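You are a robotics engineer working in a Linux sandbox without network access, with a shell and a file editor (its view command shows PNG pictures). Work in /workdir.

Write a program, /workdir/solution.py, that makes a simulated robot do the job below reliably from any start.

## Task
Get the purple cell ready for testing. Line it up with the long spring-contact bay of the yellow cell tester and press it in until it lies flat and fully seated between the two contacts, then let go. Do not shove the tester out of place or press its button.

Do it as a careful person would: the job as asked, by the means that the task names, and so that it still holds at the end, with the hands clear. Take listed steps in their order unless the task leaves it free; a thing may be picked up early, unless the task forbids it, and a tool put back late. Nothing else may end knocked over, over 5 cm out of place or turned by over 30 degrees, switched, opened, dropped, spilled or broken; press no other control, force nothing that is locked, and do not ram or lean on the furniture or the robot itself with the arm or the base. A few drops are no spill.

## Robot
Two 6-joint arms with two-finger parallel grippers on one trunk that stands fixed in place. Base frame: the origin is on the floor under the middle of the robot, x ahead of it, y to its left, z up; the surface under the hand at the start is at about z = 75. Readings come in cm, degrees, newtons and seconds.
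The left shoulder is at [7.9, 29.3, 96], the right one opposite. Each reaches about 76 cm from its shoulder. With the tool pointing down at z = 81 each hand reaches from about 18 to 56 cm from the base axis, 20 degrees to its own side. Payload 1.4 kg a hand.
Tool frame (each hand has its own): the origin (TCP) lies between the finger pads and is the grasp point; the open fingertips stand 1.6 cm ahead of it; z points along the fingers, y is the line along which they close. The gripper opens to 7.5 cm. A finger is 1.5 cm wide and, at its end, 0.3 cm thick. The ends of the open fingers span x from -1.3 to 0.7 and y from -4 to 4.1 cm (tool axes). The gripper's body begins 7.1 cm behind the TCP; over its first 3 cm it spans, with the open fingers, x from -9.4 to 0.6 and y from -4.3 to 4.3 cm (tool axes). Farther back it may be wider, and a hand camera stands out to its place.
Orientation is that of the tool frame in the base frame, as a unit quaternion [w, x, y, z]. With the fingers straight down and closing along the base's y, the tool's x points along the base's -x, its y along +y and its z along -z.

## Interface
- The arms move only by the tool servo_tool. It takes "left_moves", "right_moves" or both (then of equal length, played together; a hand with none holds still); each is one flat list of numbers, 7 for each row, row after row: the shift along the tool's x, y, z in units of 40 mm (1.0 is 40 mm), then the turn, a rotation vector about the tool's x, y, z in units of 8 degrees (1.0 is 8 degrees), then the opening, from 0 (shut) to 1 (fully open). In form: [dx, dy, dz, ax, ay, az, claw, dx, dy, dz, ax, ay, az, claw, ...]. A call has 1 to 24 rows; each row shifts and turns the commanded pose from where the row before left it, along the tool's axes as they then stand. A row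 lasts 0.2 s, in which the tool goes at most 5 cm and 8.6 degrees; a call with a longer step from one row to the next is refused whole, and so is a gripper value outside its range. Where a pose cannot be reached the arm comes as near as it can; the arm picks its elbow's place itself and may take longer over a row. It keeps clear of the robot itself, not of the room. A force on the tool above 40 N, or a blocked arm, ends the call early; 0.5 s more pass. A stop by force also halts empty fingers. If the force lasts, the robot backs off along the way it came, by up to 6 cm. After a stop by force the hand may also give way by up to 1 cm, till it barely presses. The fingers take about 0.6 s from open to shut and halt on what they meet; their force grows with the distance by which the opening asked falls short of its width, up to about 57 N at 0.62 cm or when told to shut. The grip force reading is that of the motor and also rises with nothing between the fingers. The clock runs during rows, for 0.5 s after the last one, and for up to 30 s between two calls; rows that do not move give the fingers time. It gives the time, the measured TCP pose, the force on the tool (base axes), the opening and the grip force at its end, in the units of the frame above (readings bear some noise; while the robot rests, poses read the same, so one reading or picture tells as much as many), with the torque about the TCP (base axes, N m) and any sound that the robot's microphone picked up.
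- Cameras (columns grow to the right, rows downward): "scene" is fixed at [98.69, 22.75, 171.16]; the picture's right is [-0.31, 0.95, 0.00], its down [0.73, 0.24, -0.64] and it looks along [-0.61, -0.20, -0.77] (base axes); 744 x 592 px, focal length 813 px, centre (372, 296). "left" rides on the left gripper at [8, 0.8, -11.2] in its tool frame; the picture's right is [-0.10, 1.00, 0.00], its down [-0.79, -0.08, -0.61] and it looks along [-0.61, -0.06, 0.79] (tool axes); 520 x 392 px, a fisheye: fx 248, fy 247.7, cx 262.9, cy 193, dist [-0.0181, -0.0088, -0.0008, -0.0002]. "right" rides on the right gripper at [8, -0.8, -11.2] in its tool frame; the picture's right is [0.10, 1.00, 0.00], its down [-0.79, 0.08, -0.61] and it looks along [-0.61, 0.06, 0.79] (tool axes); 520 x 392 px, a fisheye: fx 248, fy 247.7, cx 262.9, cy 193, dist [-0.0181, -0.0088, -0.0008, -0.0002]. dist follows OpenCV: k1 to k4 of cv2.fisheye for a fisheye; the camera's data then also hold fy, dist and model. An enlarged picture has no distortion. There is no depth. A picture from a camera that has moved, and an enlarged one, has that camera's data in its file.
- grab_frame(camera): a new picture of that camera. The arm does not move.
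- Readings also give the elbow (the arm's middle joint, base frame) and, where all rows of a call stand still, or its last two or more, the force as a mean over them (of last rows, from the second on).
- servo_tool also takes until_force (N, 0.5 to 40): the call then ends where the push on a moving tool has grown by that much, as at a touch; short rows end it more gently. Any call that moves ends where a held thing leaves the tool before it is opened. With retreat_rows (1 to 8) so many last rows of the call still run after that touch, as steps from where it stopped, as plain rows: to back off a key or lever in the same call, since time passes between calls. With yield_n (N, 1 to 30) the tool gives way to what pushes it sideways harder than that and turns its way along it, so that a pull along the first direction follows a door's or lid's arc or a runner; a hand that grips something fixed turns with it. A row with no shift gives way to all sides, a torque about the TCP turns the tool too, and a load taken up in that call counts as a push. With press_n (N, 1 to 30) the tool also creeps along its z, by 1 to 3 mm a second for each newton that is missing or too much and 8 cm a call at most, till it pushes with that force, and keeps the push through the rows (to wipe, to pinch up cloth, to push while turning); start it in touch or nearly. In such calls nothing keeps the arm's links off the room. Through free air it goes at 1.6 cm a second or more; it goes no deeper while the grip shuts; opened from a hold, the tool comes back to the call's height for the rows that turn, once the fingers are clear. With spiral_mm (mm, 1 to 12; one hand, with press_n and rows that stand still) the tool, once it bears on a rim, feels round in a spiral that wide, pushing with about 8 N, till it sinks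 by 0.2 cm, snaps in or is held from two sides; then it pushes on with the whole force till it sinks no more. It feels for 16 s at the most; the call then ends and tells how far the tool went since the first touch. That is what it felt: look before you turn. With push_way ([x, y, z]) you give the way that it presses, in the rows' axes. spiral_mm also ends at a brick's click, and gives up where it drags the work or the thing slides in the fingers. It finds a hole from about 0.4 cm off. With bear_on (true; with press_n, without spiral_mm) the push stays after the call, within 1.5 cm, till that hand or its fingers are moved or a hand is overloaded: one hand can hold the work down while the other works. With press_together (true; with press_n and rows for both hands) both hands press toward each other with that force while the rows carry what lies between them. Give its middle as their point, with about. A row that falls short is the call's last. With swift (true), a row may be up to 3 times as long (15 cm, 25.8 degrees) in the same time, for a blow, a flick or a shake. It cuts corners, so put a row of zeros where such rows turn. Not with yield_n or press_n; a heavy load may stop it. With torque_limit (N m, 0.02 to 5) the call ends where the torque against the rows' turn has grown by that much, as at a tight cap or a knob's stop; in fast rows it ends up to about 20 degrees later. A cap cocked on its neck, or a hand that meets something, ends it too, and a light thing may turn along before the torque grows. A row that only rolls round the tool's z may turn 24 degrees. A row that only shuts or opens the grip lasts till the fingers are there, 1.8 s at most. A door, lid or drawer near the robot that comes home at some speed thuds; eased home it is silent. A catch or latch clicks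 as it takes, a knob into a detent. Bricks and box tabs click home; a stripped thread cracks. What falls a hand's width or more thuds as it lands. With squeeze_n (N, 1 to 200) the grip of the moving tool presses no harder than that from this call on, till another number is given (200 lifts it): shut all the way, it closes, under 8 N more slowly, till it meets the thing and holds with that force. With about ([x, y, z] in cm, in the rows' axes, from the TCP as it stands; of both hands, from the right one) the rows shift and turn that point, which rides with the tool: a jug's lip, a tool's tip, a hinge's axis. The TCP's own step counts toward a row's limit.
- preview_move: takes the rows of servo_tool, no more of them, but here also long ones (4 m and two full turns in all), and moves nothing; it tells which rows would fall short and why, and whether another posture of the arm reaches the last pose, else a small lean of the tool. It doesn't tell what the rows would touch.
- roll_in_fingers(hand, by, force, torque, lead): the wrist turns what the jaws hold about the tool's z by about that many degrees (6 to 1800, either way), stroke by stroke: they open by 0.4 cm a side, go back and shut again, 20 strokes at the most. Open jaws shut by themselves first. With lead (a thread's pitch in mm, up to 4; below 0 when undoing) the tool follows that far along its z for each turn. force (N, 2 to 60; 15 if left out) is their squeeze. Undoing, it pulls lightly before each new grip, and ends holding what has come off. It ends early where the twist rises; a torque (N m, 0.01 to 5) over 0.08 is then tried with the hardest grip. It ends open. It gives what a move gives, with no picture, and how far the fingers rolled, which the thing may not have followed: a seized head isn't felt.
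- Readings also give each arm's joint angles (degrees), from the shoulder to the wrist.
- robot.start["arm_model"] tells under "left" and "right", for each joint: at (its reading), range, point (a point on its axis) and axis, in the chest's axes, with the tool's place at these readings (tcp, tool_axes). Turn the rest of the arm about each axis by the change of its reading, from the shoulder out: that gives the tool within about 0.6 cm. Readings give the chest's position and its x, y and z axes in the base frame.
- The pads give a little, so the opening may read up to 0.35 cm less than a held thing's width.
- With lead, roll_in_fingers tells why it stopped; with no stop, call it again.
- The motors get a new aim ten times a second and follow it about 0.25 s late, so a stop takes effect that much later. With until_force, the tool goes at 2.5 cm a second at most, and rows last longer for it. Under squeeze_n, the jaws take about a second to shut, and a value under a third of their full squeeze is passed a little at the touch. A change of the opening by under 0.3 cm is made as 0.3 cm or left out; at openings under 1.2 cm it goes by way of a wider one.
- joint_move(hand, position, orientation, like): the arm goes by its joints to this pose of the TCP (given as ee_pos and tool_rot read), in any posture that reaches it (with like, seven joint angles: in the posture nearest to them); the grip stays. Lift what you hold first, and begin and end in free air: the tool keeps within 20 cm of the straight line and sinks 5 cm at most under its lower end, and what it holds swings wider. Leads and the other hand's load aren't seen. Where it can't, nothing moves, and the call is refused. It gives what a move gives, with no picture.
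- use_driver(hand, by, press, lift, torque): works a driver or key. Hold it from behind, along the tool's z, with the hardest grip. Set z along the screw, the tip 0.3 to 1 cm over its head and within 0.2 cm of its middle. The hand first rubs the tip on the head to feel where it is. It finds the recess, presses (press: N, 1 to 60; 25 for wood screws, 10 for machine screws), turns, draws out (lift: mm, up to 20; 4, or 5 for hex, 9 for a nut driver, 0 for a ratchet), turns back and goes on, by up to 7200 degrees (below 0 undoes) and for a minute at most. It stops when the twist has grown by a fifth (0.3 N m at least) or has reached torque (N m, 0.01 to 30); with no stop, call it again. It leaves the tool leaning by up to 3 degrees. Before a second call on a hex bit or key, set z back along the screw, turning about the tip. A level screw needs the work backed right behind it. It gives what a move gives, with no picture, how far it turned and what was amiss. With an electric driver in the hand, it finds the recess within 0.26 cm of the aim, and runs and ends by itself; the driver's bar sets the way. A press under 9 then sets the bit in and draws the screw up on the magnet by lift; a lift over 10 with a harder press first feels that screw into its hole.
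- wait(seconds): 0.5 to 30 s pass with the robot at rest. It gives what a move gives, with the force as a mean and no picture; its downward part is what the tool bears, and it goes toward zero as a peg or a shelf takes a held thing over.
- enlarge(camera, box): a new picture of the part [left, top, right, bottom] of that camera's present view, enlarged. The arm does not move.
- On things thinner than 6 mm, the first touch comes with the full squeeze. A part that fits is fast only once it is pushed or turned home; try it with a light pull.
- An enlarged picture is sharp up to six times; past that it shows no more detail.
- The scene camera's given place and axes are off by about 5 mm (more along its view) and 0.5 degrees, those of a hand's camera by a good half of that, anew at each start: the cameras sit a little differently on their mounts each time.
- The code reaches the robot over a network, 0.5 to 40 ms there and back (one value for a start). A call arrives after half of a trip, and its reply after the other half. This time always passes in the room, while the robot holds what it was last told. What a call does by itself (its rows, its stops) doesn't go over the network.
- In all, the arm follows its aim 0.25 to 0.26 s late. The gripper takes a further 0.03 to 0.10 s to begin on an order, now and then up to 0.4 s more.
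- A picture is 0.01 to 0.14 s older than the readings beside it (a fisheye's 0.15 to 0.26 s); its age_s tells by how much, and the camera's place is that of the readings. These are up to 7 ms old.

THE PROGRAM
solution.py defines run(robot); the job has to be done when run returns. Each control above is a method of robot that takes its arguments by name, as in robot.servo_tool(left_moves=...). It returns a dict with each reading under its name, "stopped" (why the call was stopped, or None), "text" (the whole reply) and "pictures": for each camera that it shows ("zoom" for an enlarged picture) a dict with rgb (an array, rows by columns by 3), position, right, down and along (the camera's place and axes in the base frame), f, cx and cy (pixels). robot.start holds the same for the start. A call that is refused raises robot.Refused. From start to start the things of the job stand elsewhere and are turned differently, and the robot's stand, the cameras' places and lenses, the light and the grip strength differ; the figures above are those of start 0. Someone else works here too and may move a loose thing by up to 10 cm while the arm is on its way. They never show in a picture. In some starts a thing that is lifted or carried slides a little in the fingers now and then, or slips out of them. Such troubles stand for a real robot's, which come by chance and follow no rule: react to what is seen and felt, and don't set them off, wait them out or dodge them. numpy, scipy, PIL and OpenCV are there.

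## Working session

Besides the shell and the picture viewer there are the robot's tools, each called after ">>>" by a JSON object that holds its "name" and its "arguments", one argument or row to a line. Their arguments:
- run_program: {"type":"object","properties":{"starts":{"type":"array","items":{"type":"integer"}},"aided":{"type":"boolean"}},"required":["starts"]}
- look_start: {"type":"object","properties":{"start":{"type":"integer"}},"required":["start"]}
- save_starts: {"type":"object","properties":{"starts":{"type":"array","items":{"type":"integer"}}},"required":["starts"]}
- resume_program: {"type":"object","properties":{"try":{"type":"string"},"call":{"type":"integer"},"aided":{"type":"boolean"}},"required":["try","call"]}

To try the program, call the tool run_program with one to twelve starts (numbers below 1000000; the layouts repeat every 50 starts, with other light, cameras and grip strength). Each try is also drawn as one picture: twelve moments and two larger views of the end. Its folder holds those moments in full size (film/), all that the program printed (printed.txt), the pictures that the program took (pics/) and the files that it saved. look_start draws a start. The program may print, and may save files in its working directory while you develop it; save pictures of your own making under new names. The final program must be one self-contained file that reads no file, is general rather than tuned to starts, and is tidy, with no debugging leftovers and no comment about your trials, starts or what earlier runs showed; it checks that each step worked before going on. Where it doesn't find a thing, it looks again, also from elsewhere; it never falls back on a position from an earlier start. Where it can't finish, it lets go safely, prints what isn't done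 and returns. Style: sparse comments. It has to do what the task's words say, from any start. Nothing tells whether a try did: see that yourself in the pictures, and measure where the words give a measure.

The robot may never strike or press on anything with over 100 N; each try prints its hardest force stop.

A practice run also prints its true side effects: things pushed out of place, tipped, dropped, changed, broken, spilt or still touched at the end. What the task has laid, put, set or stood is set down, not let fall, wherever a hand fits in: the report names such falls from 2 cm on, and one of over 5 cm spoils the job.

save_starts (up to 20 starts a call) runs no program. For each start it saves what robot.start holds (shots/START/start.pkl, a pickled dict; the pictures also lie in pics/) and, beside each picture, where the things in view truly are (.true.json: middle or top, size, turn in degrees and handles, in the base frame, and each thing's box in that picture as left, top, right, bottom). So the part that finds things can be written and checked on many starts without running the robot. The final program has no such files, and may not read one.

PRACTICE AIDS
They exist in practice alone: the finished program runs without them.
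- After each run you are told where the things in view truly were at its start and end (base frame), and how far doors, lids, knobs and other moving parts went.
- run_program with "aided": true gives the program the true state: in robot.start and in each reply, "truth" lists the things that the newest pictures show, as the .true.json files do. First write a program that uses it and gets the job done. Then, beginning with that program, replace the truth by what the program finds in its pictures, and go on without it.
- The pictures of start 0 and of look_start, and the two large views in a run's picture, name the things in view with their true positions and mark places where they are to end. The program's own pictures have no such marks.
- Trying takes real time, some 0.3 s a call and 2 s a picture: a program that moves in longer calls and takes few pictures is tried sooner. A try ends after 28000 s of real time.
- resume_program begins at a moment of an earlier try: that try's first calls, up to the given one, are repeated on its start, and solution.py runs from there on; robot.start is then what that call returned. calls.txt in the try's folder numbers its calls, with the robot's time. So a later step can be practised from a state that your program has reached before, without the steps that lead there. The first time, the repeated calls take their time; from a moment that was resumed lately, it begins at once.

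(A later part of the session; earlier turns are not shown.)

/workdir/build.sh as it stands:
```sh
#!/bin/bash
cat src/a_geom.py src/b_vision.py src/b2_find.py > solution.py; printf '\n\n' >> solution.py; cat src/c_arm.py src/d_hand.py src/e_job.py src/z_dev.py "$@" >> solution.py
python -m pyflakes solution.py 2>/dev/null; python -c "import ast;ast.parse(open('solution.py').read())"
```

```bash
cd /workdir; sed -n 300,540p src/e_job.py; cat src/z_dev.py
```

```text
        hand = grip.hand
        for _ in range(3):
            cell = self.cell
            R = turn_onto(unit(cell.axis * [1, 1, 0]), cell.axis) @ grip.on(cell)[:3, :3]
            hand.steer(hand.pinch, cell.middle + 1.7 * UP, R, (0.2, 0.4))
            hand.send([], rest=1)
            self.see_loose(hand, 4)
            change = np.linalg.norm(self.cell.middle - cell.middle)
            if change > 2 or self.cell.axis @ cell.axis < 0.95:
                raise Trouble("the cell has moved")
            if change < 0.5:
                break
        cell = self.cell
        hand.steer(hand.pinch, cell.middle + 0.7 * UP, R, (0.2, 0.3), 3)
        height = apply(inverse(self.tester), cell.middle)[2] if self.over_tester(cell.middle) else CELL_R
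        if height > RAIL:
            hand.open(2.4)
            hand.steer(hand.pinch, cell.middle + max(0.2, 2.5 - height) * UP, R, (0.12, 0.15))
        else:
            self.taken_from = cell if height == CELL_R else self.taken_from
            self.touch_down(hand, hand.pinch, cell.middle)
            if abs(grip.roll) > 5:
                hand.open(2.0)
                self.touch_down(hand, hand.pinch, cell.middle)
        width = hand.opening
        hand.shut()
        log('shut', hand.width, apply(hand.tool, hand.pinch) - cell.middle, TRUE())
        hand.held, self.attempts_held = Rod(hand.pinch, R.T @ cell.axis), 0
        self.floor = apply(hand.tool, hand.pinch)[2] - height
        self.floor = self.see_held(hand).middle[2] - height
        middle = hand.held.middle
        if height < RAIL:
            depth = (CELL_R - (width / 2 + 0.3) * abs(R[2, 1]) - 0.4 * abs(R[2, 0])) / abs(R[2, 2])
            hand.tips = np.array([hand.tips[0], middle[1], middle[2] + depth])
        self.lift(hand)
        self.see_held(hand)

    def lift(self, hand):
        """Raise the held cell just high enough to clear the tester, so that it cannot fall far."""
        middle = hand.held.middle
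        start = apply(hand.tool, middle)
        if start[2] < self.floor + CARRY - 1.6:
            hand.nudge(middle, 1.2 * UP)
        hand.steer(middle, np.r_[start[:2], self.floor + CARRY - 0.2], None, (1.0, 0.45), 3)
        hand.send([], rest=1)

    def carry(self, hand, goal, most_roll):
        """Bring the held cell level above the goal; gives the grip that it then has."""
        side = np.sign(hand.held.axis[0])
        pitch = np.degrees(np.arcsin(side * hand.held.axis[2]))
        grips = (Grip(hand, side, level).leaning_to(goal, most_roll, spare) for level, spare in ((pitch, 1), (pitch, 0.4)))
        grip = next((grip for grip in grips if grip), None)
        if grip is None:
            raise Trouble("the cell cannot be brought there with this grip")
        log('carry', side, grip.roll, pitch, TRUE())
        R = grip.on(goal)[:3, :3]
        hand.travel(pose(R, np.r_[goal.middle[:2], self.floor + CARRY] - R @ hand.held.middle), pace=2.0)
        return grip

    def let_go(self, hand):
        self.cell, hand.held = hand.held.seen_from(hand.tool), None
        hand.open(2.1)
        start, back = apply(hand.tool, hand.tips), -hand.tool[:3, 2]
        for rise in (0.9, 1.9):
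            hand.nudge(hand.tips, start + rise * back - apply(hand.tool, hand.tips))
        hand.open(3.5)

    def set_down(self, hand, place):
        self.carry(hand, place, 20)
        self.see_held(hand)
        hand.steer(hand.held.middle, np.r_[place.middle[:2], self.floor + 2.4], None, (0.5, 0.5), 3)
        self.touch_down(hand, hand.held.middle, place.middle)
        self.let_go(hand)

    # ------------------------------------------------------------ putting in

    def insert(self, hand):
        """Lower the cell between the contacts, watching it and the tester in the same picture, and let go."""
        low = ENTERED + 0.008 * abs(self.carry(hand, self.mouth, 44).roll)
        error = SightingError(np.sign(hand.held.axis[0]))
        step, stalls, low_shifts, z, free_slope = None, 0, 0, 0.0, 0.0
        for _ in range(80):
            cell = self.see_held(hand, self.see_tester(hand))
            middle, axes, last_z = hand.held.middle, self.tester[:3, :3], z
            sighted = apply(inverse(self.tester), cell.middle) - [SEAT_X, 0, 0]
            x, y, z = sighted - error.likeliest()
            twist = turn_vector(turn_onto(cell.axis, self.bay.axis))
            skew, slope = np.degrees(np.linalg.norm(twist)), cell.axis @ axes[:, 2]
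            stalls = stalls + 1 if step == "sink" and last_z - z < 0.1 else 0
            free_slope = free_slope if step == "sink" else slope
            resting = step == "sink" and abs(slope) > 0.075 or stalls > 1 and hand.bearing() > 2.5 or stalls > 2
            deep = z < (ENTERED + 0.2 if resting else low) and z + CELL_HALF * abs(slope) < low + 0.28
            astray = abs(x) > (0.09 if low_shifts > 1 and z > 2.8 else 0.3) or abs(y) > 0.45
            log('at', sighted, np.degrees(twist @ axes), 'lead', np.degrees(hand.lead()), hand.bearing(), TRUE(), step)
            if np.hypot(x, y) > 3.5 or skew > 20:
                step = "carry"
                self.lift(hand)
                self.carry(hand, self.mouth, 44)
            elif deep and step != "raise" and not astray:
                hand.ease()
                return self.let_go(hand)
            elif z < 3.5 and resting or z < CLEAR and (astray or step == "raise"):
                step, low_shifts = "raise", 0
                if resting:
                    error.rested(sighted, slope, slope - free_slope)
                    log('blocked', sighted, slope, error.likeliest())
                if hand.bearing() > 0:
                    hand.ease()
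                hand.nudge(middle, axes @ [0, 0, max(3.6 - z, 0.5)], joints=PLANE, rest=2)
            elif z > 3.95 or z > CLEAR and (abs(x) > 0.35 or abs(y) > 0.5 or skew > 2.5):
                step, height = "near", max(3.6, z - 0.8) if np.hypot(x, y) < 0.8 and skew < 8 else max(z, 4.0)
                hand.nudge(middle, axes @ [-x, -y, height - z], twist, rest=2)
            elif (abs(x) > 0.05 or abs(y) > 0.25) and z > 2.85 and low_shifts < 2 and hand.bearing() < 2.5:
                step, low_shifts = "shift", low_shifts + (z < CLEAR)
                hand.nudge(middle, axes @ [-x, -y, 0], twist * UP, WRIST, rest=2)
            else:
                step = "sink"
                hand.nudge(middle, axes @ [0, -y, -np.clip(z - 2.7, 0.3, 0.6)], joints=PLANE, rest=2)
        raise Trouble("the cell would not line up with the bay")

    def press(self, hand, force):
        """Press on the cell, nearer its higher end, with the tips of the nearly shut fingers astride its back."""
        R, astride = hand.tool[:3, :3], hand.tips + [0, 0, 0.5]
        slope = self.cell.axis @ self.tester[:3, 2]
        goal = self.cell.middle + np.clip(8 * slope, -1, 1) * self.cell.axis
        hand.steer(astride, goal - 0.8 * R[:, 2], R, (0.15, 0.3))
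        hand.open(0.9)
        hand.steer(astride, goal - 0.5 * R[:, 2], R, (0.12, 0.35))
        log('astride', (apply(hand.tool, astride) - goal) @ self.tester[:3, :3], hand.width, TRUE())
        hand.heard = ""
        hand.nudge(astride, goal - apply(hand.tool, astride) - 0.3 * UP)
        log('touch', (apply(hand.tool, astride) - goal) @ self.tester[:3, :3], np.degrees(hand.lead()), hand.bearing(), hand.heard, TRUE())
        hand.push(astride, force)
        log('pushed', (apply(hand.tool, astride) - goal) @ self.tester[:3, :3], np.degrees(hand.lead()), hand.bearing(), hand.heard, hand.width, TRUE())
        hand.ease()
        start = apply(hand.tool, astride)
        for rise in (0.9, 1.8):
            hand.nudge(astride, start + rise * unit(UP - R[:, 2]) - apply(hand.tool, astride))
        hand.open(3.5)

    def seat(self, hand):
        """With the hand upright, whose camera then sees the cell's height best, press till the cell lies flat."""
        side = np.sign(hand.tool[:3, 0] @ self.bay.axis)
        grips = (Grip(hand, side, pitch).leaning_to(self.mouth, 44, 0.7) for pitch in (0, 6, -6, 12, -12, 18))
        grip = next((grip for grip in grips if grip), None)
        if grip is None:
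            raise Trouble("the cell is out of reach")
        hand.glide(shifted(grip.on(self.mouth), 1.6 * UP), pace=1.0)
        for force in (13, 19, 27, None):
            self.see_on_tester(hand)
            if self.seated():
                return
            if not self.in_bay():
                raise Trouble("the cell does not lie between the contacts")
            if force:
                self.press(hand, force)
        raise Trouble("the cell does not go all the way in")

    # ------------------------------------------------------------ the whole

    def holder(self):
        return next((hand for hand in self.hands if hand.held), None)

    def attempt(self):
        """Whether the cell is seated; it is not if it was only laid elsewhere."""
        hand = self.holder()
        if hand and self.attempts_held > 1 and self.taken_from:
            self.set_down(hand, self.taken_from)
            return False
        self.attempts_held += 1
        self.survey(need_cell=hand is None)
        if hand is None:
            for _ in range(4):
                grip, place = self.plan()
                log('plan', grip.hand.name, grip.side, grip.roll, grip.pitch, place and (place.middle, place.axis))
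                if self.approach(grip):
                    break
            else:
                raise Trouble("the cell is out of reach")
            hand = grip.hand
            if not self.in_bay():
                self.pick(grip)
            if hand.held and place:
                self.set_down(hand, place)
                return False
        if hand.held:
            self.insert(hand)
        self.seat(hand)
        return True

    def withdraw(self):
        """Bring the hands up into free air; a held cell only as high as it is carried."""
        for hand in self.hands:
            if hand.held and hand.holds():
                self.lift(hand)
                continue
            hand.held = None
            if hand.opening < 2 and hand.width > 0.95:
                hand.open(2.4)
            hand.rise(14)
            if hand.lost:
                hand.jump(hand.tool)

    def give_up(self):
        """Lay a held cell down, where it was taken from or else right here, and clear the hands."""
        hand = self.holder()
        for step in (lambda: self.set_down(hand, self.taken_from or self.cell),
                     lambda: self.touch_down(hand, hand.pinch, apply(hand.tool, hand.pinch)),
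                     lambda: self.let_go(hand), self.withdraw):
            try:
                if self.holder() or step == self.withdraw:
                    step()
            except (Trouble, self.robot.Refused):
                continue

    def run(self):
        problem = None
        for _ in range(12):
            try:
                self.withdraw()
                if self.attempt():
                    self.withdraw()
                    print("The cell is seated in the tester.")
                    return
            except (Trouble, self.robot.Refused) as trouble:
                problem = trouble
                log('TROUBLE', trouble, TRUE())
                print('TROUBLE', trouble)
        self.give_up()
        print(f"Not done: the cell is not seated, because {problem}.")


def run(robot):
    Job(robot).run()


# ---- development hooks
np.set_printoptions(precision=2, suppress=True, linewidth=220)
OFFSET = np.zeros(3)
STATE = {}
_LOG = []
def log(*a):
    _LOG.append(' '.join(str(x) for x in a))
    open('log.txt', 'a').write(f"[{STATE.get('n', 0)}] " + _LOG[-1] + '\n')
HANDS = {}
_init = Hand.__init__
def _new(s, r, n): _init(s, r, n); HANDS[n] = s
Hand.__init__ = _new
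class Spy:
    def __init__(s, r):
        s._r = r; s.start = r.start; s.Refused = r.Refused; s.note(r.start); STATE['n'] = 0
        if not all(k in (r.start.get('pictures') or {}) for k in ('left', 'right', 'scene')):
            s.start = dict(r.start); s.start['pictures'] = {}
            for k in ('left', 'right', 'scene'):
                o = r.grab_frame(camera=k); s.start['pictures'][k] = o['pictures'][k]; s.note(o)
    def note(s, o):
        for t in o.get('truth') or []:
            if t['name'] == 'lithium cell' and (('cell' not in STATE and abs(t['centre'][2] - 75.7) < .06) or 'cell' in STATE and s.mine(t, o)):
                STATE['cell'] = t
            if t['name'] == 'tester bay': STATE['bay'] = t
    def mine(s, t, o):
        others = [u for u in o['truth'] if u['name'] in ('remote control', 'cell tray')]
        STATE.setdefault('others', {}).update({u['name']: u['centre'] for u in others})
        b = np.array(STATE['bay']['top'][:2]) if 'bay' in STATE else np.array([50, 4])
        if 'b0' not in STATE: STATE['b0'] = b
        return all(np.linalg.norm(np.array(t['centre'][:2]) - STATE['b0'] - d) > 1.5 for d in ([-9.5, -26.3], [-26.9, -46]))
    def __getattr__(s, k):
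        f = getattr(s._r, k)
        def call(**a):
            STATE['n'] += 1
            o = f(**a); s.note(o)
            if k in ('servo_tool', 'joint_move'):
                n = a.get('hand') or ('left' if 'left_moves' in a else 'right'); h = HANDS.get(n)
                if h is not None:
                    old = h.reading; h.reading = o; g = gap(h.tool, h.aim)
                    open('trace.txt', 'a').write(f"[{STATE['n']}] {n[0]} t {o['t']} aim {h.aim[:3,3]} gap {g[:3]} {np.degrees(g[3:])} q {np.degrees(h.joints)} F {o[n + '_ft_force']} w {h.width} {o.get('heard') or ''}\n"); h.reading = old
            if o.get('stopped'): log('STOPPED', o['stopped'], o.get('heard'))
            return o
        return call
def TRUE():
    if 'cell' not in STATE or 'bay' not in STATE: return ''
    c, b = STATE['cell'], STATE['bay']
    d = (np.array(c['centre']) - [*b['top'][:2], 75]) @ turn(UP * np.radians(b['yaw']))
    return f"TRUE {d} yaw {c['yaw']} bay {b['top'][:2]} {b['yaw']}"
DEBUG = {}
def POL(view, rod, groove, text):
    s = 0
    if 'cell' in STATE:
        a = np.radians(STATE['cell']['yaw']); s = np.sign(rod.axis @ [np.cos(a), np.sin(a), 0])
        import pickle
        if s * (groove + text) < 0.7:
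            pickle.dump(dict(rgb=view.rgb, f=view.f, centre=view.centre, place=view.place, middle=rod.middle, axis=rod.axis, sign=s), open(f"pol_{STATE['n']:03d}.pkl", 'wb'))
    log(f'  POL {"true" if s else "raw"} groove {(s or 1) * groove:.2f} text {(s or 1) * text:.2f}')
_run = run
def run(robot):
    import traceback
    try:
        _run(Spy(robot))
    except Exception:
        log(traceback.format_exc()); print(traceback.format_exc()[-600:])
    print(TRUE())
import builtins
def print(*a): builtins.print(' '.join(map(str, a))[:110])
```

```bash
cd /workdir; ./build.sh; ls runs | sed 's/.*start//' | sort -n | uniq -c | awk '{printf "%s:%s ", $2, $1}'
```

```text
0:3 1:2 2:1 3:4 4:7 5:1 6:1 7:1 8:2 9:1 10:3 11:1 12:1 13:2 14:1 15:1 17:1 18:1 19:2 20:3 21:1 23:3 24:1 25:1 27:9 28:2 29:1 31:1 34:1 36:3 38:1 66:1 72:1 76:1 80:1 82:1 83:1 
```

>>> {"name": "run_program", "arguments": {
  "starts": [51,67,73,77,86,0,35,37,39],
  "aided": true
}}

```text
start 51: the program ran to its end; ended at 160 s after 134 calls; force stops 0; side effects: none; picture: runs/030_start51/film.png
truly, at the start (base frame, cm): lithium cell middle [44.5, -8.1, 75.7], turned 131.0 degrees; tester bay top [59.5, 4.2, 76.2], turned 45.0 degrees; right pad reverse key middle [49.0, -25.7, 77.5], slid to -0.0 (shut 0.0, open 0.2); right pad outer key middle [49.2, -27.5, 77.5], slid to -0.0 (shut 0.0, open 0.2); right pad inner key middle [50.8, -25.7, 77.5], slid to -0.0 (shut 0.0, open 0.2); lithium cell middle [50.0, -22.1, 75.9], turned -129.0 degrees; remote control lid middle [51.6, -23.4, 77.0], turned to -0.0 degrees (shut 0.0, open 125.0); right pad forward key middle [51.1, -27.5, 77.5], slid to -0.0 (shut 0.0, open 0.2); left pad reverse key middle [53.2, -20.6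, 77.5], slid to -0.0 (shut 0.0, open 0.2); left pad inner key middle [53.3, -22.4, 77.5], slid to -0.0 (shut 0.0, open 0.2); remote control middle [51.7, -23.5, 76.0], turned -129.0 degrees; left pad outer key middle [55.2, -20.4, 77.5], slid to -0.0 (shut 0.0, open 0.2); near gear motor flag middle [47.5, -32.7, 75.5], turned to 0.0 degrees (shut 0.0, open 360.0); left pad forward key middle [55.2, -22.3, 77.5], slid to -0.0 (shut 0.0, open 0.2); near small motor flag middle [50.1, -31.3, 75.8], turned to -0.0 degrees (shut 0.0, open 360.0); near small motor middle [50.5, -31.7, 75.8], turned 53.0 degrees
truly, at the end (base frame, cm): lithium cell middle [59.4, 4.2, 76.9], turned 45.0 degrees; tester bay top [59.4, 4.2, 76.2], turned 45.0 degrees; test button middle [59.1, 7.4, 76.5], slid to -0.0 (shut 0.0, open 0.2); cell tester middle [57.6, 6.1, 76.2], turned 45.0 degrees; craft stick middle [68.9, -7.4, 75.1], turned -132.0 degrees; craft stick middle [71.3, -6.0, 75.1], turned -125.0 degrees; craft stick middle [74.7, -1.7, 75.1], turned -127.0 degrees; lithium cell middle [32.6, -41.8, 76.1], turned -134.0 degrees; spare motor middle [22.9, -45.6, 75.8], turned -75.0 degrees; cell tray middle [34.3, -43.5, 75.7], turned -135.0 degrees; solder coil middle [24.7, -51.6, 75.4], turned -135.0 degrees; left pad outer key middle [55.2, -20.4, 77.5], slid to -0.0 (shut 0.0, open 0.2); left pad reverse key middle [53.2, -20.6, 77.5], slid to -0.0 (shut 0.0, open 0.2); left pad forward key middle [55.2, -22.3, 77.5], slid to -0.0 (shut 0.0, open 0.2); cardboard plate middle [84.1, 6.4, 75.1], turned -131.0 degrees; spare motor middle [16.2, -53.0, 75.8], turned -155.0 degrees
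truly, parts that move: right pad reverse key slides from 0 (shut) to 2 (open) mm: -0 at the start, -0 to -0 on the way, -0 at the end; right pad outer key slides from 0 (shut) to 2 (open) mm: -0 at the start, -0 to -0 on the way, -0 at the end; right pad inner key slides from 0 (shut) to 2 (open) mm: -0 at the start, -0 to -0 on the way, -0 at the end; remote control lid turns from 0 (shut) to 125 (open) degrees: -0 at the start, -0 to -0 on the way, -0 at the end; right pad forward key slides from 0 (shut) to 2 (open) mm: -0 at the start, -0 to -0 on the way, -0 at the end; left pad reverse key slides from 0 (shut) to 2 (open) mm: -0 at the start, -0 to -0 on the way, -0 at the end; left pad inner key slides from 0 (shut) to 2 (open) mm: -0 at the start, -0 to -0 on the way, -0 at the end; left pad outer key slides from 0 (shut) to 2 (open) mm: -0 at the start, -0 to -0 on the way, -0 at the end
The cell is seated in the tester.
TRUE [0.  0.  1.9] yaw 45.0 bay [59.4, 4.2] 45.0

start 67: the program ran to its end; ended at 143 s after 120 calls; force stops 0; side effects: none; picture: runs/030_start67/film.png
truly, at the start (base frame, cm): lithium cell middle [48.7, -9.0, 75.7], turned 96.0 degrees; tester bay top [59.5, 4.2, 76.2], turned 45.0 degrees; right pad reverse key middle [49.0, -25.7, 77.5], slid to -0.0 (shut 0.0, open 0.2); lithium cell middle [50.0, -22.1, 75.9], turned -129.0 degrees; right pad outer key middle [49.2, -27.5, 77.5], slid to -0.0 (shut 0.0, open 0.2); left pad reverse key middle [53.2, -20.5, 77.5], slid to -0.0 (shut 0.0, open 0.2); right pad inner key middle [50.8, -25.6, 77.5], slid to -0.0 (shut 0.0, open 0.2); remote control lid middle [51.7, -23.4, 77.0], turned to -0.0 degrees (shut 0.0, open 125.0); cell tester middle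 [57.6, 6.0, 76.2], turned 45.0 degrees; left pad inner key middle [53.3, -22.4, 77.5], slid to -0.0 (shut 0.0, open 0.2); test button middle [59.1, 7.4, 76.5], slid to -0.0 (shut 0.0, open 0.2); right pad forward key middle [51.1, -27.5, 77.5], slid to -0.0 (shut 0.0, open 0.2); remote control middle [51.7, -23.5, 76.0], turned -129.0 degrees; left pad outer key middle [55.2, -20.4, 77.5], slid to -0.0 (shut 0.0, open 0.2); left pad forward key middle [55.2, -22.3, 77.5], slid to -0.0 (shut 0.0, open 0.2); near gear motor flag middle [47.5, -32.7, 75.5], turned to 0.0 degrees (shut 0.0, open 360.0)
truly, at the end (base frame, cm): lithium cell middle [59.4, 4.2, 76.9], turned 45.0 degrees; tester bay top [59.5, 4.2, 76.2], turned 45.0 degrees; test button middle [59.1, 7.4, 76.5], slid to -0.0 (shut 0.0, open 0.2); cell tester middle [57.6, 6.1, 76.2], turned 45.0 degrees; craft stick middle [68.9, -7.4, 75.1], turned -132.0 degrees; craft stick middle [71.3, -6.0, 75.1], turned -125.0 degrees; craft stick middle [74.7, -1.7, 75.1], turned -127.0 degrees; lithium cell middle [32.6, -41.8, 76.1], turned -134.0 degrees; spare motor middle [23.0, -45.6, 75.8], turned -75.0 degrees; cell tray middle [34.3, -43.5, 75.7], turned -135.0 degrees; solder coil middle [24.8, -51.6, 75.4], turned -135.0 degrees; left pad outer key middle [55.2, -20.4, 77.5], slid to -0.0 (shut 0.0, open 0.2); left pad reverse key middle [53.2, -20.5, 77.5], slid to -0.0 (shut 0.0, open 0.2); spare motor middle [16.3, -53.0, 75.8], turned -155.0 degrees; left pad forward key middle [55.2, -22.3, 77.5], slid to -0.0 (shut 0.0, open 0.2); cardboard plate middle [84.1, 6.4, 75.1], turned -131.0 degrees
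truly, parts that move: right pad reverse key slides from 0 (shut) to 2 (open) mm: -0 at the start, -0 to -0 on the way, -0 at the end; right pad outer key slides from 0 (shut) to 2 (open) mm: -0 at the start, -0 to -0 on the way, -0 at the end; left pad reverse key slides from 0 (shut) to 2 (open) mm: -0 at the start, -0 to -0 on the way, -0 at the end; right pad inner key slides from 0 (shut) to 2 (open) mm: -0 at the start, -0 to -0 on the way, -0 at the end; remote control lid turns from 0 (shut) to 125 (open) degrees: -0 at the start, -0 to -0 on the way, -0 at the end; left pad inner key slides from 0 (shut) to 2 (open) mm: -0 at the start, -0 to -0 on the way, -0 at the end; test button slides from 0 (shut) to 2 (open) mm: -0 at the start, -0 to -0 on the way, -0 at the end; right pad forward key slides from 0 (shut) to 2 (open) mm: -0 at the start, -0 to -0 on the way, -0 at the end
The cell is seated in the tester.
TRUE [-0.07  0.07  1.9 ] yaw 45.0 bay [59.5, 4.2] 45.0

start 73: the program ran to its end; ended at 142 s after 116 calls; force stops 0; side effects: none; picture: runs/030_start73/film.png
truly, at the start (base frame, cm): lithium cell middle [43.8, -13.6, 75.7], turned -124.0 degrees; tester bay top [59.5, 4.2, 76.2], turned 45.0 degrees; spare motor middle [22.9, -45.6, 75.8], turned -75.0 degrees; solder coil middle [24.7, -51.6, 75.4], turned -135.0 degrees; lithium cell middle [32.6, -41.8, 76.1], turned -134.0 degrees; spare motor middle [16.2, -53.0, 75.8], turned -155.0 degrees; cell tray middle [34.3, -43.5, 75.7], turned -135.0 degrees; brass tip cleaner middle [32.5, -55.9, 76.1], turned -135.0 degrees; wire snippet middle [10.7, -56.6, 75.1], turned -165.0 degrees; soldering iron stand middle [30.1, -65.3, 77.4], turned -127.0 degrees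; soldering iron middle [30.6, -65.6, 78.9], turned -127.0 degrees; cell tester middle [57.6, 6.0, 76.2], turned 45.0 degrees; test button middle [59.1, 7.4, 76.5], slid to -0.0 (shut 0.0, open 0.2); soldering iron cord middle [29.1, -72.7, 75.7]; pliers middle [5.1, -66.2, 75.6], turned -123.0 degrees; near gear motor middle [49.6, -33.5, 75.5], turned 71.0 degrees
truly, at the end (base frame, cm): lithium cell middle [59.4, 4.2, 76.9], turned 45.0 degrees; tester bay top [59.4, 4.1, 76.2], turned 45.0 degrees; test button middle [59.1, 7.3, 76.5], slid to -0.0 (shut 0.0, open 0.2); cell tester middle [57.6, 6.0, 76.2], turned 45.0 degrees; craft stick middle [68.9, -7.4, 75.1], turned -132.0 degrees; craft stick middle [71.3, -6.0, 75.1], turned -125.0 degrees; craft stick middle [74.7, -1.7, 75.1], turned -127.0 degrees; craft stick middle [73.8, -4.6, 75.1], turned -132.0 degrees; lithium cell middle [32.6, -41.8, 76.1], turned -134.0 degrees; spare motor middle [22.9, -45.6, 75.8], turned -75.0 degrees; cell tray middle [34.3, -43.5, 75.7], turned -135.0 degrees; solder coil middle [24.7, -51.6, 75.4], turned -135.0 degrees; left pad outer key middle [55.2, -20.4, 77.5], slid to -0.0 (shut 0.0, open 0.2); left pad reverse key middle [53.2, -20.6, 77.5], slid to -0.0 (shut 0.0, open 0.2); cardboard plate middle [84.1, 6.4, 75.1], turned -131.0 degrees; left pad forward key middle [55.2, -22.3, 77.5], slid to -0.0 (shut 0.0, open 0.2)
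truly, parts that move: test button slides from 0 (shut) to 2 (open) mm: -0 at the start, -0 to -0 on the way, -0 at the end; near small motor flag turns from 0 (shut) to 360 (open) degrees: -0 at the start, -0 to -0 on the way, -0 at the end; right pad outer key slides from 0 (shut) to 2 (open) mm: -0 at the start, -0 to -0 on the way, -0 at the end; right pad reverse key slides from 0 (shut) to 2 (open) mm: -0 at the start, -0 to -0 on the way, -0 at the end; right pad forward key slides from 0 (shut) to 2 (open) mm: -0 at the start, -0 to -0 on the way, -0 at the end; right pad inner key slides from 0 (shut) to 2 (open) mm: -0 at the start, -0 to -0 on the way, -0 at the end; remote control lid turns from 0 (shut) to 125 (open) degrees: -0 at the start, -0 to -0 on the way, -0 at the end; left pad inner key slides from 0 (shut) to 2 (open) mm: -0 at the start, -0 to -0 on the way, -0 at the end
The cell is seated in the tester.
TRUE [0.07 0.07 1.9 ] yaw 45.0 bay [59.4, 4.1] 45.0

start 77: the program ran to its end; ended at 143 s after 116 calls; force stops 0; side effects: none; picture: runs/030_start77/film.png
truly, at the start (base frame, cm): lithium cell middle [41.6, -14.8, 75.7], turned 146.0 degrees; tester bay top [55.9, 0.6, 76.2], turned 45.0 degrees; right pad reverse key middle [45.5, -29.2, 77.5], slid to -0.0 (shut 0.0, open 0.2); lithium cell middle [46.5, -25.7, 75.9], turned -129.0 degrees; right pad outer key middle [45.7, -31.1, 77.5], slid to -0.0 (shut 0.0, open 0.2); right pad inner key middle [47.3, -29.2, 77.5], slid to -0.0 (shut 0.0, open 0.2); left pad reverse key middle [49.7, -24.1, 77.5], slid to -0.0 (shut 0.0, open 0.2); remote control lid middle [48.1, -26.9, 77.0], turned to -0.0 degrees (shut 0.0, open 125.0); left pad inner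 key middle [49.7, -26.0, 77.5], slid to -0.0 (shut 0.0, open 0.2); right pad forward key middle [47.6, -31.0, 77.5], slid to -0.0 (shut 0.0, open 0.2); remote control middle [48.2, -27.1, 76.0], turned -129.0 degrees; left pad outer key middle [51.6, -23.9, 77.5], slid to -0.0 (shut 0.0, open 0.2); left pad forward key middle [51.7, -25.8, 77.5], slid to -0.0 (shut 0.0, open 0.2); near gear motor flag middle [43.9, -36.3, 75.5], turned to 0.0 degrees (shut 0.0, open 360.0); near small motor flag middle [46.6, -34.9, 75.8], turned to -0.0 degrees (shut 0.0, open 360.0); near small motor middle [47.0, -35.2, 75.8], turned 53.0 degrees
truly, at the end (base frame, cm): lithium cell middle [56.0, 0.5, 76.9], turned 45.0 degrees; tester bay top [56.1, 0.5, 76.2], turned 45.0 degrees; test button middle [55.7, 3.7, 76.5], slid to -0.0 (shut 0.0, open 0.2); cell tester middle [54.2, 2.3, 76.2], turned 45.0 degrees; craft stick middle [65.4, -11.0, 75.1], turned -132.0 degrees; craft stick middle [67.8, -9.5, 75.1], turned -125.0 degrees; craft stick middle [71.1, -5.2, 75.1], turned -127.0 degrees; craft stick middle [70.2, -8.1, 75.1], turned -132.0 degrees; lithium cell middle [29.0, -45.3, 76.1], turned -134.0 degrees; cell tray middle [30.8, -47.0, 75.7], turned -135.0 degrees; spare motor middle [19.4, -49.2, 75.8], turned -75.0 degrees; left pad outer key middle [51.6, -23.9, 77.5], slid to -0.0 (shut 0.0, open 0.2); left pad reverse key middle [49.7, -24.1, 77.5], slid to -0.0 (shut 0.0, open 0.2); right pad outer key middle [45.7, -31.1, 77.5], slid to -0.0 (shut 0.0, open 0.2); near gear motor flag middle [43.9, -36.3, 75.5], turned to 0.0 degrees (shut 0.0, open 360.0); right pad reverse key middle [45.5, -29.2, 77.5], slid to -0.0 (shut 0.0, open 0.2)
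truly, parts that move: right pad reverse key slides from 0 (shut) to 2 (open) mm: -0 at the start, -0 to -0 on the way, -0 at the end; right pad outer key slides from 0 (shut) to 2 (open) mm: -0 at the start, -0 to -0 on the way, -0 at the end; right pad inner key slides from 0 (shut) to 2 (open) mm: -0 at the start, -0 to -0 on the way, -0 at the end; left pad reverse key slides from 0 (shut) to 2 (open) mm: -0 at the start, -0 to -0 on the way, -0 at the end; remote control lid turns from 0 (shut) to 125 (open) degrees: -0 at the start, -0 to -0 on the way, -0 at the end; left pad inner key slides from 0 (shut) to 2 (open) mm: -0 at the start, -0 to -0 on the way, -0 at the end; right pad forward key slides from 0 (shut) to 2 (open) mm: -0 at the start, -0 to -0 on the way, -0 at the end; left pad outer key slides from 0 (shut) to 2 (open) mm: -0 at the start, -0 to -0 on the way, -0 at the end
The cell is seated in the tester.
TRUE [-0.07  0.07  1.9 ] yaw 45.0 bay [56.1, 0.5] 45.0

start 86: the program ran to its end; ended at 147 s after 127 calls; force stops 0; side effects: none; picture: runs/030_start86/film.png
truly, at the start (base frame, cm): lithium cell middle [43.8, -13.2, 75.7], turned -38.0 degrees; tester bay top [55.9, 0.6, 76.2], turned 45.0 degrees; right pad reverse key middle [45.5, -29.2, 77.5], slid to -0.0 (shut 0.0, open 0.2); right pad outer key middle [45.7, -31.1, 77.5], slid to -0.0 (shut 0.0, open 0.2); lithium cell middle [46.5, -25.7, 75.9], turned -129.0 degrees; right pad inner key middle [47.3, -29.2, 77.5], slid to -0.0 (shut 0.0, open 0.2); left pad reverse key middle [49.7, -24.1, 77.5], slid to -0.0 (shut 0.0, open 0.2); remote control lid middle [48.1, -26.9, 77.0], turned to -0.0 degrees (shut 0.0, open 125.0); left pad inner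 key middle [49.7, -26.0, 77.5], slid to -0.0 (shut 0.0, open 0.2); cell tester middle [54.1, 2.5, 76.2], turned 45.0 degrees; test button middle [55.6, 3.8, 76.5], slid to -0.0 (shut 0.0, open 0.2); right pad forward key middle [47.6, -31.0, 77.5], slid to -0.0 (shut 0.0, open 0.2); remote control middle [48.2, -27.1, 76.0], turned -129.0 degrees; left pad outer key middle [51.6, -23.9, 77.5], slid to -0.0 (shut 0.0, open 0.2); left pad forward key middle [51.7, -25.8, 77.5], slid to -0.0 (shut 0.0, open 0.2); near gear motor flag middle [43.9, -36.3, 75.5], turned to 0.0 degrees (shut 0.0, open 360.0)
truly, at the end (base frame, cm): lithium cell middle [55.9, 0.6, 76.9], turned 45.0 degrees; tester bay top [55.8, 0.6, 76.2], turned 45.0 degrees; test button middle [55.5, 3.8, 76.5], slid to -0.0 (shut 0.0, open 0.2); cell tester middle [54.0, 2.5, 76.2], turned 45.0 degrees; craft stick middle [71.1, -5.2, 75.1], turned -127.0 degrees; craft stick middle [70.2, -8.1, 75.1], turned -132.0 degrees; lithium cell middle [29.0, -45.3, 76.1], turned -134.0 degrees; cell tray middle [30.8, -47.0, 75.7], turned -135.0 degrees; spare motor middle [19.4, -49.2, 75.8], turned -75.0 degrees; left pad outer key middle [51.6, -23.9, 77.5], slid to -0.0 (shut 0.0, open 0.2); left pad reverse key middle [49.7, -24.1, 77.5], slid to -0.0 (shut 0.0, open 0.2); right pad outer key middle [45.7, -31.1, 77.5], slid to -0.0 (shut 0.0, open 0.2); near gear motor flag middle [43.9, -36.3, 75.5], turned to 0.0 degrees (shut 0.0, open 360.0); right pad reverse key middle [45.5, -29.2, 77.5], slid to -0.0 (shut 0.0, open 0.2); cardboard plate middle [80.6, 2.8, 75.1], turned -131.0 degrees; left pad forward key middle [51.7, -25.8, 77.5], slid to -0.0 (shut 0.0, open 0.2)
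truly, parts that move: right pad reverse key slides from 0 (shut) to 2 (open) mm: -0 at the start, -0 to -0 on the way, -0 at the end; right pad outer key slides from 0 (shut) to 2 (open) mm: -0 at the start, -0 to -0 on the way, -0 at the end; right pad inner key slides from 0 (shut) to 2 (open) mm: -0 at the start, -0 to -0 on the way, -0 at the end; left pad reverse key slides from 0 (shut) to 2 (open) mm: -0 at the start, -0 to -0 on the way, -0 at the end; remote control lid turns from 0 (shut) to 125 (open) degrees: -0 at the start, -0 to -0 on the way, -0 at the end; left pad inner key slides from 0 (shut) to 2 (open) mm: -0 at the start, -0 to -0 on the way, -0 at the end; test button slides from 0 (shut) to 2 (open) mm: -0 at the start, -0 to -0 on the way, -0 at the end; right pad forward key slides from 0 (shut) to 2 (open) mm: -0 at the start, -0 to -0 on the way, -0 at the end
TROUBLE the cell is not where it was
The cell is seated in the tester.
TRUE [ 0.07 -0.07  1.9 ] yaw 45.0 bay [55.8, 0.6] 45.0

start 0: the program ran to its end; ended at 74 s after 66 calls; force stops 0; side effects: none; picture: runs/030_start0/film.png
truly, at the start (base frame, cm): lithium cell middle [40.3, -1.7, 75.7], turned 11.0 degrees; tester bay top [48.9, 7.7, 76.2], turned 45.0 degrees; left pad reverse key middle [42.6, -17.0, 77.5], slid to -0.0 (shut 0.0, open 0.2); lithium cell middle [39.4, -18.6, 75.9], turned -129.0 degrees; left pad inner key middle [42.7, -18.9, 77.5], slid to -0.0 (shut 0.0, open 0.2); left pad outer key middle [44.6, -16.8, 77.5], slid to -0.0 (shut 0.0, open 0.2); test button middle [48.5, 10.9, 76.5], slid to -0.0 (shut 0.0, open 0.2); remote control lid middle [41.0, -19.8, 77.0], turned to -0.0 degrees (shut 0.0, open 125.0);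 right pad reverse key middle [38.4, -22.2, 77.5], slid to -0.0 (shut 0.0, open 0.2); cell tester middle [47.0, 9.6, 76.2], turned 45.0 degrees; right pad inner key middle [40.2, -22.1, 77.5], slid to -0.0 (shut 0.0, open 0.2); left pad forward key middle [44.6, -18.7, 77.5], slid to -0.0 (shut 0.0, open 0.2); remote control middle [41.1, -20.0, 76.0], turned -129.0 degrees; right pad outer key middle [38.6, -24.0, 77.5], slid to -0.0 (shut 0.0, open 0.2); right pad forward key middle [40.5, -24.0, 77.5], slid to -0.0 (shut 0.0, open 0.2); near small motor middle [39.9, -28.1, 75.8], turned 53.0 degrees
truly, at the end (base frame, cm): lithium cell middle [48.8, 7.7, 76.9], turned 45.0 degrees; tester bay top [48.8, 7.7, 76.2], turned 45.0 degrees; test button middle [48.5, 10.9, 76.5], slid to -0.0 (shut 0.0, open 0.2); cell tester middle [47.0, 9.5, 76.2], turned 45.0 degrees; craft stick offcut middle [62.0, 9.0, 75.1], turned -35.0 degrees; craft stick middle [58.3, -3.9, 75.1], turned -132.0 degrees; craft stick middle [60.7, -2.5, 75.1], turned -125.0 degrees; lithium cell middle [22.0, -38.2, 76.1], turned -134.0 degrees; craft stick middle [64.1, 1.9, 75.1], turned -127.0 degrees; cell tray middle [23.7, -39.9, 75.7], turned -135.0 degrees; craft stick middle [63.1, -1.0, 75.1], turned -132.0 degrees; near gear motor middle [39.0, -30.0, 75.5], turned 71.0 degrees; spare motor middle [12.3, -42.1, 75.8], turned -75.0 degrees; right pad outer key middle [38.6, -24.0, 77.5], slid to -0.0 (shut 0.0, open 0.2); near small motor middle [39.9, -28.1, 75.8], turned 53.0 degrees; right pad reverse key middle [38.4, -22.2, 77.5], slid to -0.0 (shut 0.0, open 0.2)
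truly, parts that move: left pad reverse key slides from 0 (shut) to 2 (open) mm: -0 at the start, -0 to -0 on the way, -0 at the end; left pad inner key slides from 0 (shut) to 2 (open) mm: -0 at the start, -0 to -0 on the way, -0 at the end; left pad outer key slides from 0 (shut) to 2 (open) mm: -0 at the start, -0 to -0 on the way, -0 at the end; test button slides from 0 (shut) to 2 (open) mm: -0 at the start, -0 to -0 on the way, -0 at the end; remote control lid turns from 0 (shut) to 125 (open) degrees: -0 at the start, -0 to -0 on the way, -0 at the end; right pad reverse key slides from 0 (shut) to 2 (open) mm: -0 at the start, -0 to -0 on the way, -0 at the end; right pad inner key slides from 0 (shut) to 2 (open) mm: -0 at the start, -0 to -0 on the way, -0 at the end; left pad forward key slides from 0 (shut) to 2 (open) mm: -0 at the start, -0 to -0 on the way, -0 at the end
The cell is seated in the tester.
TRUE [0.  0.  1.9] yaw 45.0 bay [48.8, 7.7] 45.0

start 35: the program ran to its end; ended at 113 s after 96 calls; force stops 0; side effects: none; picture: runs/030_start35/film.png
truly, at the start (base frame, cm): lithium cell middle [41.4, -5.2, 75.7], turned 53.0 degrees; tester bay top [55.9, 7.7, 76.2], turned 45.0 degrees; right pad reverse key middle [45.5, -22.2, 77.5], slid to -0.0 (shut 0.0, open 0.2); lithium cell middle [46.5, -18.6, 75.9], turned -129.0 degrees; left pad reverse key middle [49.7, -17.0, 77.5], slid to -0.0 (shut 0.0, open 0.2); remote control lid middle [48.1, -19.8, 77.0], turned to -0.0 degrees (shut 0.0, open 125.0); right pad inner key middle [47.3, -22.1, 77.5], slid to -0.0 (shut 0.0, open 0.2); right pad outer key middle [45.7, -24.0, 77.5], slid to -0.0 (shut 0.0, open 0.2); left pad inner key middle [49.7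, -18.9, 77.5], slid to -0.0 (shut 0.0, open 0.2); left pad outer key middle [51.6, -16.8, 77.5], slid to -0.0 (shut 0.0, open 0.2); remote control middle [48.2, -20.0, 76.0], turned -129.0 degrees; right pad forward key middle [47.6, -24.0, 77.5], slid to -0.0 (shut 0.0, open 0.2); left pad forward key middle [51.7, -18.8, 77.5], slid to -0.0 (shut 0.0, open 0.2); near gear motor flag middle [43.9, -29.2, 75.5], turned to 0.0 degrees (shut 0.0, open 360.0); near small motor flag middle [46.6, -27.8, 75.8], turned to -0.0 degrees (shut 0.0, open 360.0); near small motor middle [47.0, -28.1, 75.8], turned 53.0 degrees
truly, at the end (base frame, cm): lithium cell middle [53.2, 9.7, 76.9], turned 47.0 degrees; tester bay top [53.1, 9.7, 76.2], turned 50.0 degrees; test button middle [52.5, 12.8, 76.5], slid to -0.0 (shut 0.0, open 0.2); cell tester middle [51.2, 11.4, 76.2], turned 50.0 degrees; lithium cell middle [29.0, -38.2, 76.1], turned -134.0 degrees; cell tray middle [30.8, -40.0, 75.7], turned -135.0 degrees; spare motor middle [19.4, -42.1, 75.8], turned -75.0 degrees; craft stick middle [65.4, -3.9, 75.1], turned -132.0 degrees; craft stick middle [67.8, -2.5, 75.1], turned -125.0 degrees; craft stick middle [71.1, 1.8, 75.1], turned -127.0 degrees; craft stick middle [70.2, -1.1, 75.1], turned -132.0 degrees; solder coil middle [21.2, -48.1, 75.4], turned -135.0 degrees; brass tip cleaner middle [29.0, -52.3, 76.1], turned -135.0 degrees; spare motor middle [12.7, -49.5, 75.8], turned -155.0 degrees; near gear motor flag middle [43.9, -29.2, 75.5], turned to 0.0 degrees (shut 0.0, open 360.0); left pad outer key middle [51.6, -16.8, 77.5], slid to -0.0 (shut 0.0, open 0.2)
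truly, parts that move: right pad reverse key slides from 0 (shut) to 2 (open) mm: -0 at the start, -0 to -0 on the way, -0 at the end; left pad reverse key slides from 0 (shut) to 2 (open) mm: -0 at the start, -0 to -0 on the way, -0 at the end; remote control lid turns from 0 (shut) to 125 (open) degrees: -0 at the start, -0 to -0 on the way, -0 at the end; right pad inner key slides from 0 (shut) to 2 (open) mm: -0 at the start, -0 to -0 on the way, -0 at the end; right pad outer key slides from 0 (shut) to 2 (open) mm: -0 at the start, -0 to -0 on the way, -0 at the end; left pad inner key slides from 0 (shut) to 2 (open) mm: -0 at the start, -0 to -0 on the way, -0 at the end; left pad outer key slides from 0 (shut) to 2 (open) mm: -0 at the start, -0 to -0 on the way, -0 at the end; right pad forward key slides from 0 (shut) to 2 (open) mm: -0 at the start, -0 to -0 on the way, -0 at the end
The cell is seated in the tester.
TRUE [ 0.06 -0.08  1.9 ] yaw 47.0 bay [53.1, 9.7] 50.0

start 37: the program ran to its end; ended at 87 s after 77 calls; force stops 0; side effects: none; picture: runs/030_start37/film.png
truly, at the start (base frame, cm): lithium cell middle [38.5, -6.9, 75.7], turned -8.0 degrees; tester bay top [52.4, 4.2, 76.2], turned 45.0 degrees; right pad reverse key middle [41.9, -25.7, 77.5], slid to -0.0 (shut 0.0, open 0.2); lithium cell middle [43.0, -22.1, 75.9], turned -129.0 degrees; left pad reverse key middle [46.1, -20.6, 77.5], slid to -0.0 (shut 0.0, open 0.2); right pad outer key middle [42.1, -27.5, 77.5], slid to -0.0 (shut 0.0, open 0.2); right pad inner key middle [43.8, -25.7, 77.5], slid to -0.0 (shut 0.0, open 0.2); remote control lid middle [44.6, -23.4, 77.0], turned to -0.0 degrees (shut 0.0, open 125.0); left pad inner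 key middle [46.2, -22.4, 77.5], slid to -0.0 (shut 0.0, open 0.2); right pad forward key middle [44.0, -27.5, 77.5], slid to -0.0 (shut 0.0, open 0.2); left pad outer key middle [48.1, -20.4, 77.5], slid to -0.0 (shut 0.0, open 0.2); remote control middle [44.6, -23.5, 76.0], turned -129.0 degrees; left pad forward key middle [48.2, -22.3, 77.5], slid to -0.0 (shut 0.0, open 0.2); near gear motor flag middle [40.4, -32.7, 75.5], turned to 0.0 degrees (shut 0.0, open 360.0); near small motor flag middle [43.0, -31.3, 75.8], turned to -0.0 degrees (shut 0.0, open 360.0); near small motor middle [43.4, -31.7, 75.8], turned 53.0 degrees
truly, at the end (base frame, cm): lithium cell middle [52.4, 4.2, 76.9], turned 45.0 degrees; tester bay top [52.4, 4.2, 76.2], turned 45.0 degrees; test button middle [52.0, 7.4, 76.5], slid to -0.0 (shut 0.0, open 0.2); cell tester middle [50.5, 6.0, 76.2], turned 45.0 degrees; lithium cell middle [25.5, -41.8, 76.1], turned -134.0 degrees; craft stick middle [67.6, -1.7, 75.1], turned -127.0 degrees; cell tray middle [27.2, -43.5, 75.7], turned -135.0 degrees; spare motor middle [15.9, -45.6, 75.8], turned -75.0 degrees; near gear motor flag middle [40.4, -32.7, 75.5], turned to 0.0 degrees (shut 0.0, open 360.0); right pad outer key middle [42.1, -27.5, 77.5], slid to -0.0 (shut 0.0, open 0.2); right pad reverse key middle [41.9, -25.7, 77.5], slid to -0.0 (shut 0.0, open 0.2); near gear motor middle [42.5, -33.5, 75.5], turned 71.0 degrees; left pad outer key middle [48.1, -20.4, 77.5], slid to -0.0 (shut 0.0, open 0.2); right pad forward key middle [44.0, -27.5, 77.5], slid to -0.0 (shut 0.0, open 0.2); near small motor flag middle [43.0, -31.3, 75.8], turned to -0.0 degrees (shut 0.0, open 360.0); near small motor middle [43.4, -31.7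, 75.8], turned 53.0 degrees
truly, parts that move: right pad reverse key slides from 0 (shut) to 2 (open) mm: -0 at the start, -0 to -0 on the way, -0 at the end; left pad reverse key slides from 0 (shut) to 2 (open) mm: -0 at the start, -0 to -0 on the way, -0 at the end; right pad outer key slides from 0 (shut) to 2 (open) mm: -0 at the start, -0 to -0 on the way, -0 at the end; right pad inner key slides from 0 (shut) to 2 (open) mm: -0 at the start, -0 to -0 on the way, -0 at the end; remote control lid turns from 0 (shut) to 125 (open) degrees: -0 at the start, -0 to -0 on the way, -0 at the end; left pad inner key slides from 0 (shut) to 2 (open) mm: -0 at the start, -0 to -0 on the way, -0 at the end; right pad forward key slides from 0 (shut) to 2 (open) mm: -0 at the start, -0 to -0 on the way, -0 at the end; left pad outer key slides from 0 (shut) to 2 (open) mm: -0 at the start, -0 to -0 on the way, -0 at the end
The cell is seated in the tester.
TRUE [0.  0.  1.9] yaw 45.0 bay [52.4, 4.2] 45.0

start 39: the program ran to its end; ended at 95 s after 83 calls; force stops 0; side effects: none; picture: runs/030_start39/film.png
truly, at the start (base frame, cm): lithium cell middle [37.8, -8.3, 75.7], turned 140.0 degrees; tester bay top [52.4, 4.2, 76.2], turned 45.0 degrees; left pad reverse key middle [46.1, -20.5, 77.5], slid to -0.0 (shut 0.0, open 0.2); lithium cell middle [43.0, -22.1, 75.9], turned -129.0 degrees; right pad reverse key middle [41.9, -25.7, 77.5], slid to -0.0 (shut 0.0, open 0.2); remote control lid middle [44.6, -23.4, 77.0], turned to -0.0 degrees (shut 0.0, open 125.0); left pad inner key middle [46.2, -22.4, 77.5], slid to -0.0 (shut 0.0, open 0.2); right pad inner key middle [43.8, -25.7, 77.5], slid to -0.0 (shut 0.0, open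 0.2); left pad outer key middle [48.1, -20.4, 77.5], slid to -0.0 (shut 0.0, open 0.2); right pad outer key middle [42.1, -27.5, 77.5], slid to -0.0 (shut 0.0, open 0.2); remote control middle [44.6, -23.5, 76.0], turned -129.0 degrees; left pad forward key middle [48.2, -22.3, 77.5], slid to -0.0 (shut 0.0, open 0.2); right pad forward key middle [44.0, -27.5, 77.5], slid to -0.0 (shut 0.0, open 0.2); near small motor flag middle [43.0, -31.3, 75.8], turned to -0.0 degrees (shut 0.0, open 360.0); near small motor middle [43.4, -31.6, 75.8], turned 53.0 degrees; near gear motor flag middle [40.4, -32.7, 75.5], turned to 0.0 degrees (shut 0.0, open 360.0)
truly, at the end (base frame, cm): lithium cell middle [52.4, 4.2, 76.9], turned 45.0 degrees; tester bay top [52.4, 4.2, 76.2], turned 45.0 degrees; test button middle [52.1, 7.4, 76.5], slid to -0.0 (shut 0.0, open 0.2); cell tester middle [50.6, 6.0, 76.2], turned 45.0 degrees; craft stick middle [61.9, -7.4, 75.1], turned -132.0 degrees; craft stick middle [64.3, -6.0, 75.1], turned -125.0 degrees; craft stick middle [67.6, -1.7, 75.1], turned -127.0 degrees; lithium cell middle [25.5, -41.8, 76.1], turned -134.0 degrees; craft stick middle [66.7, -4.6, 75.1], turned -132.0 degrees; cell tray middle [27.2, -43.5, 75.7], turned -135.0 degrees; spare motor middle [15.9, -45.6, 75.8], turned -75.0 degrees; near gear motor flag middle [40.4, -32.7, 75.5], turned to 0.0 degrees (shut 0.0, open 360.0); right pad outer key middle [42.1, -27.5, 77.5], slid to -0.0 (shut 0.0, open 0.2); left pad outer key middle [48.1, -20.4, 77.5], slid to -0.0 (shut 0.0, open 0.2); right pad reverse key middle [41.9, -25.7, 77.5], slid to -0.0 (shut 0.0, open 0.2); near gear motor middle [42.5, -33.5, 75.5], turned 71.0 degrees
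truly, parts that move: left pad reverse key slides from 0 (shut) to 2 (open) mm: -0 at the start, -0 to -0 on the way, -0 at the end; right pad reverse key slides from 0 (shut) to 2 (open) mm: -0 at the start, -0 to -0 on the way, -0 at the end; remote control lid turns from 0 (shut) to 125 (open) degrees: -0 at the start, -0 to -0 on the way, -0 at the end; left pad inner key slides from 0 (shut) to 2 (open) mm: -0 at the start, -0 to -0 on the way, -0 at the end; right pad inner key slides from 0 (shut) to 2 (open) mm: -0 at the start, -0 to -0 on the way, -0 at the end; left pad outer key slides from 0 (shut) to 2 (open) mm: -0 at the start, -0 to -0 on the way, -0 at the end; right pad outer key slides from 0 (shut) to 2 (open) mm: -0 at the start, -0 to -0 on the way, -0 at the end; left pad forward key slides from 0 (shut) to 2 (open) mm: -0 at the start, -0 to -0 on the way, -0 at the end
The cell is seated in the tester.
TRUE [0.  0.  1.9] yaw 45.0 bay [52.4, 4.2] 45.0
```

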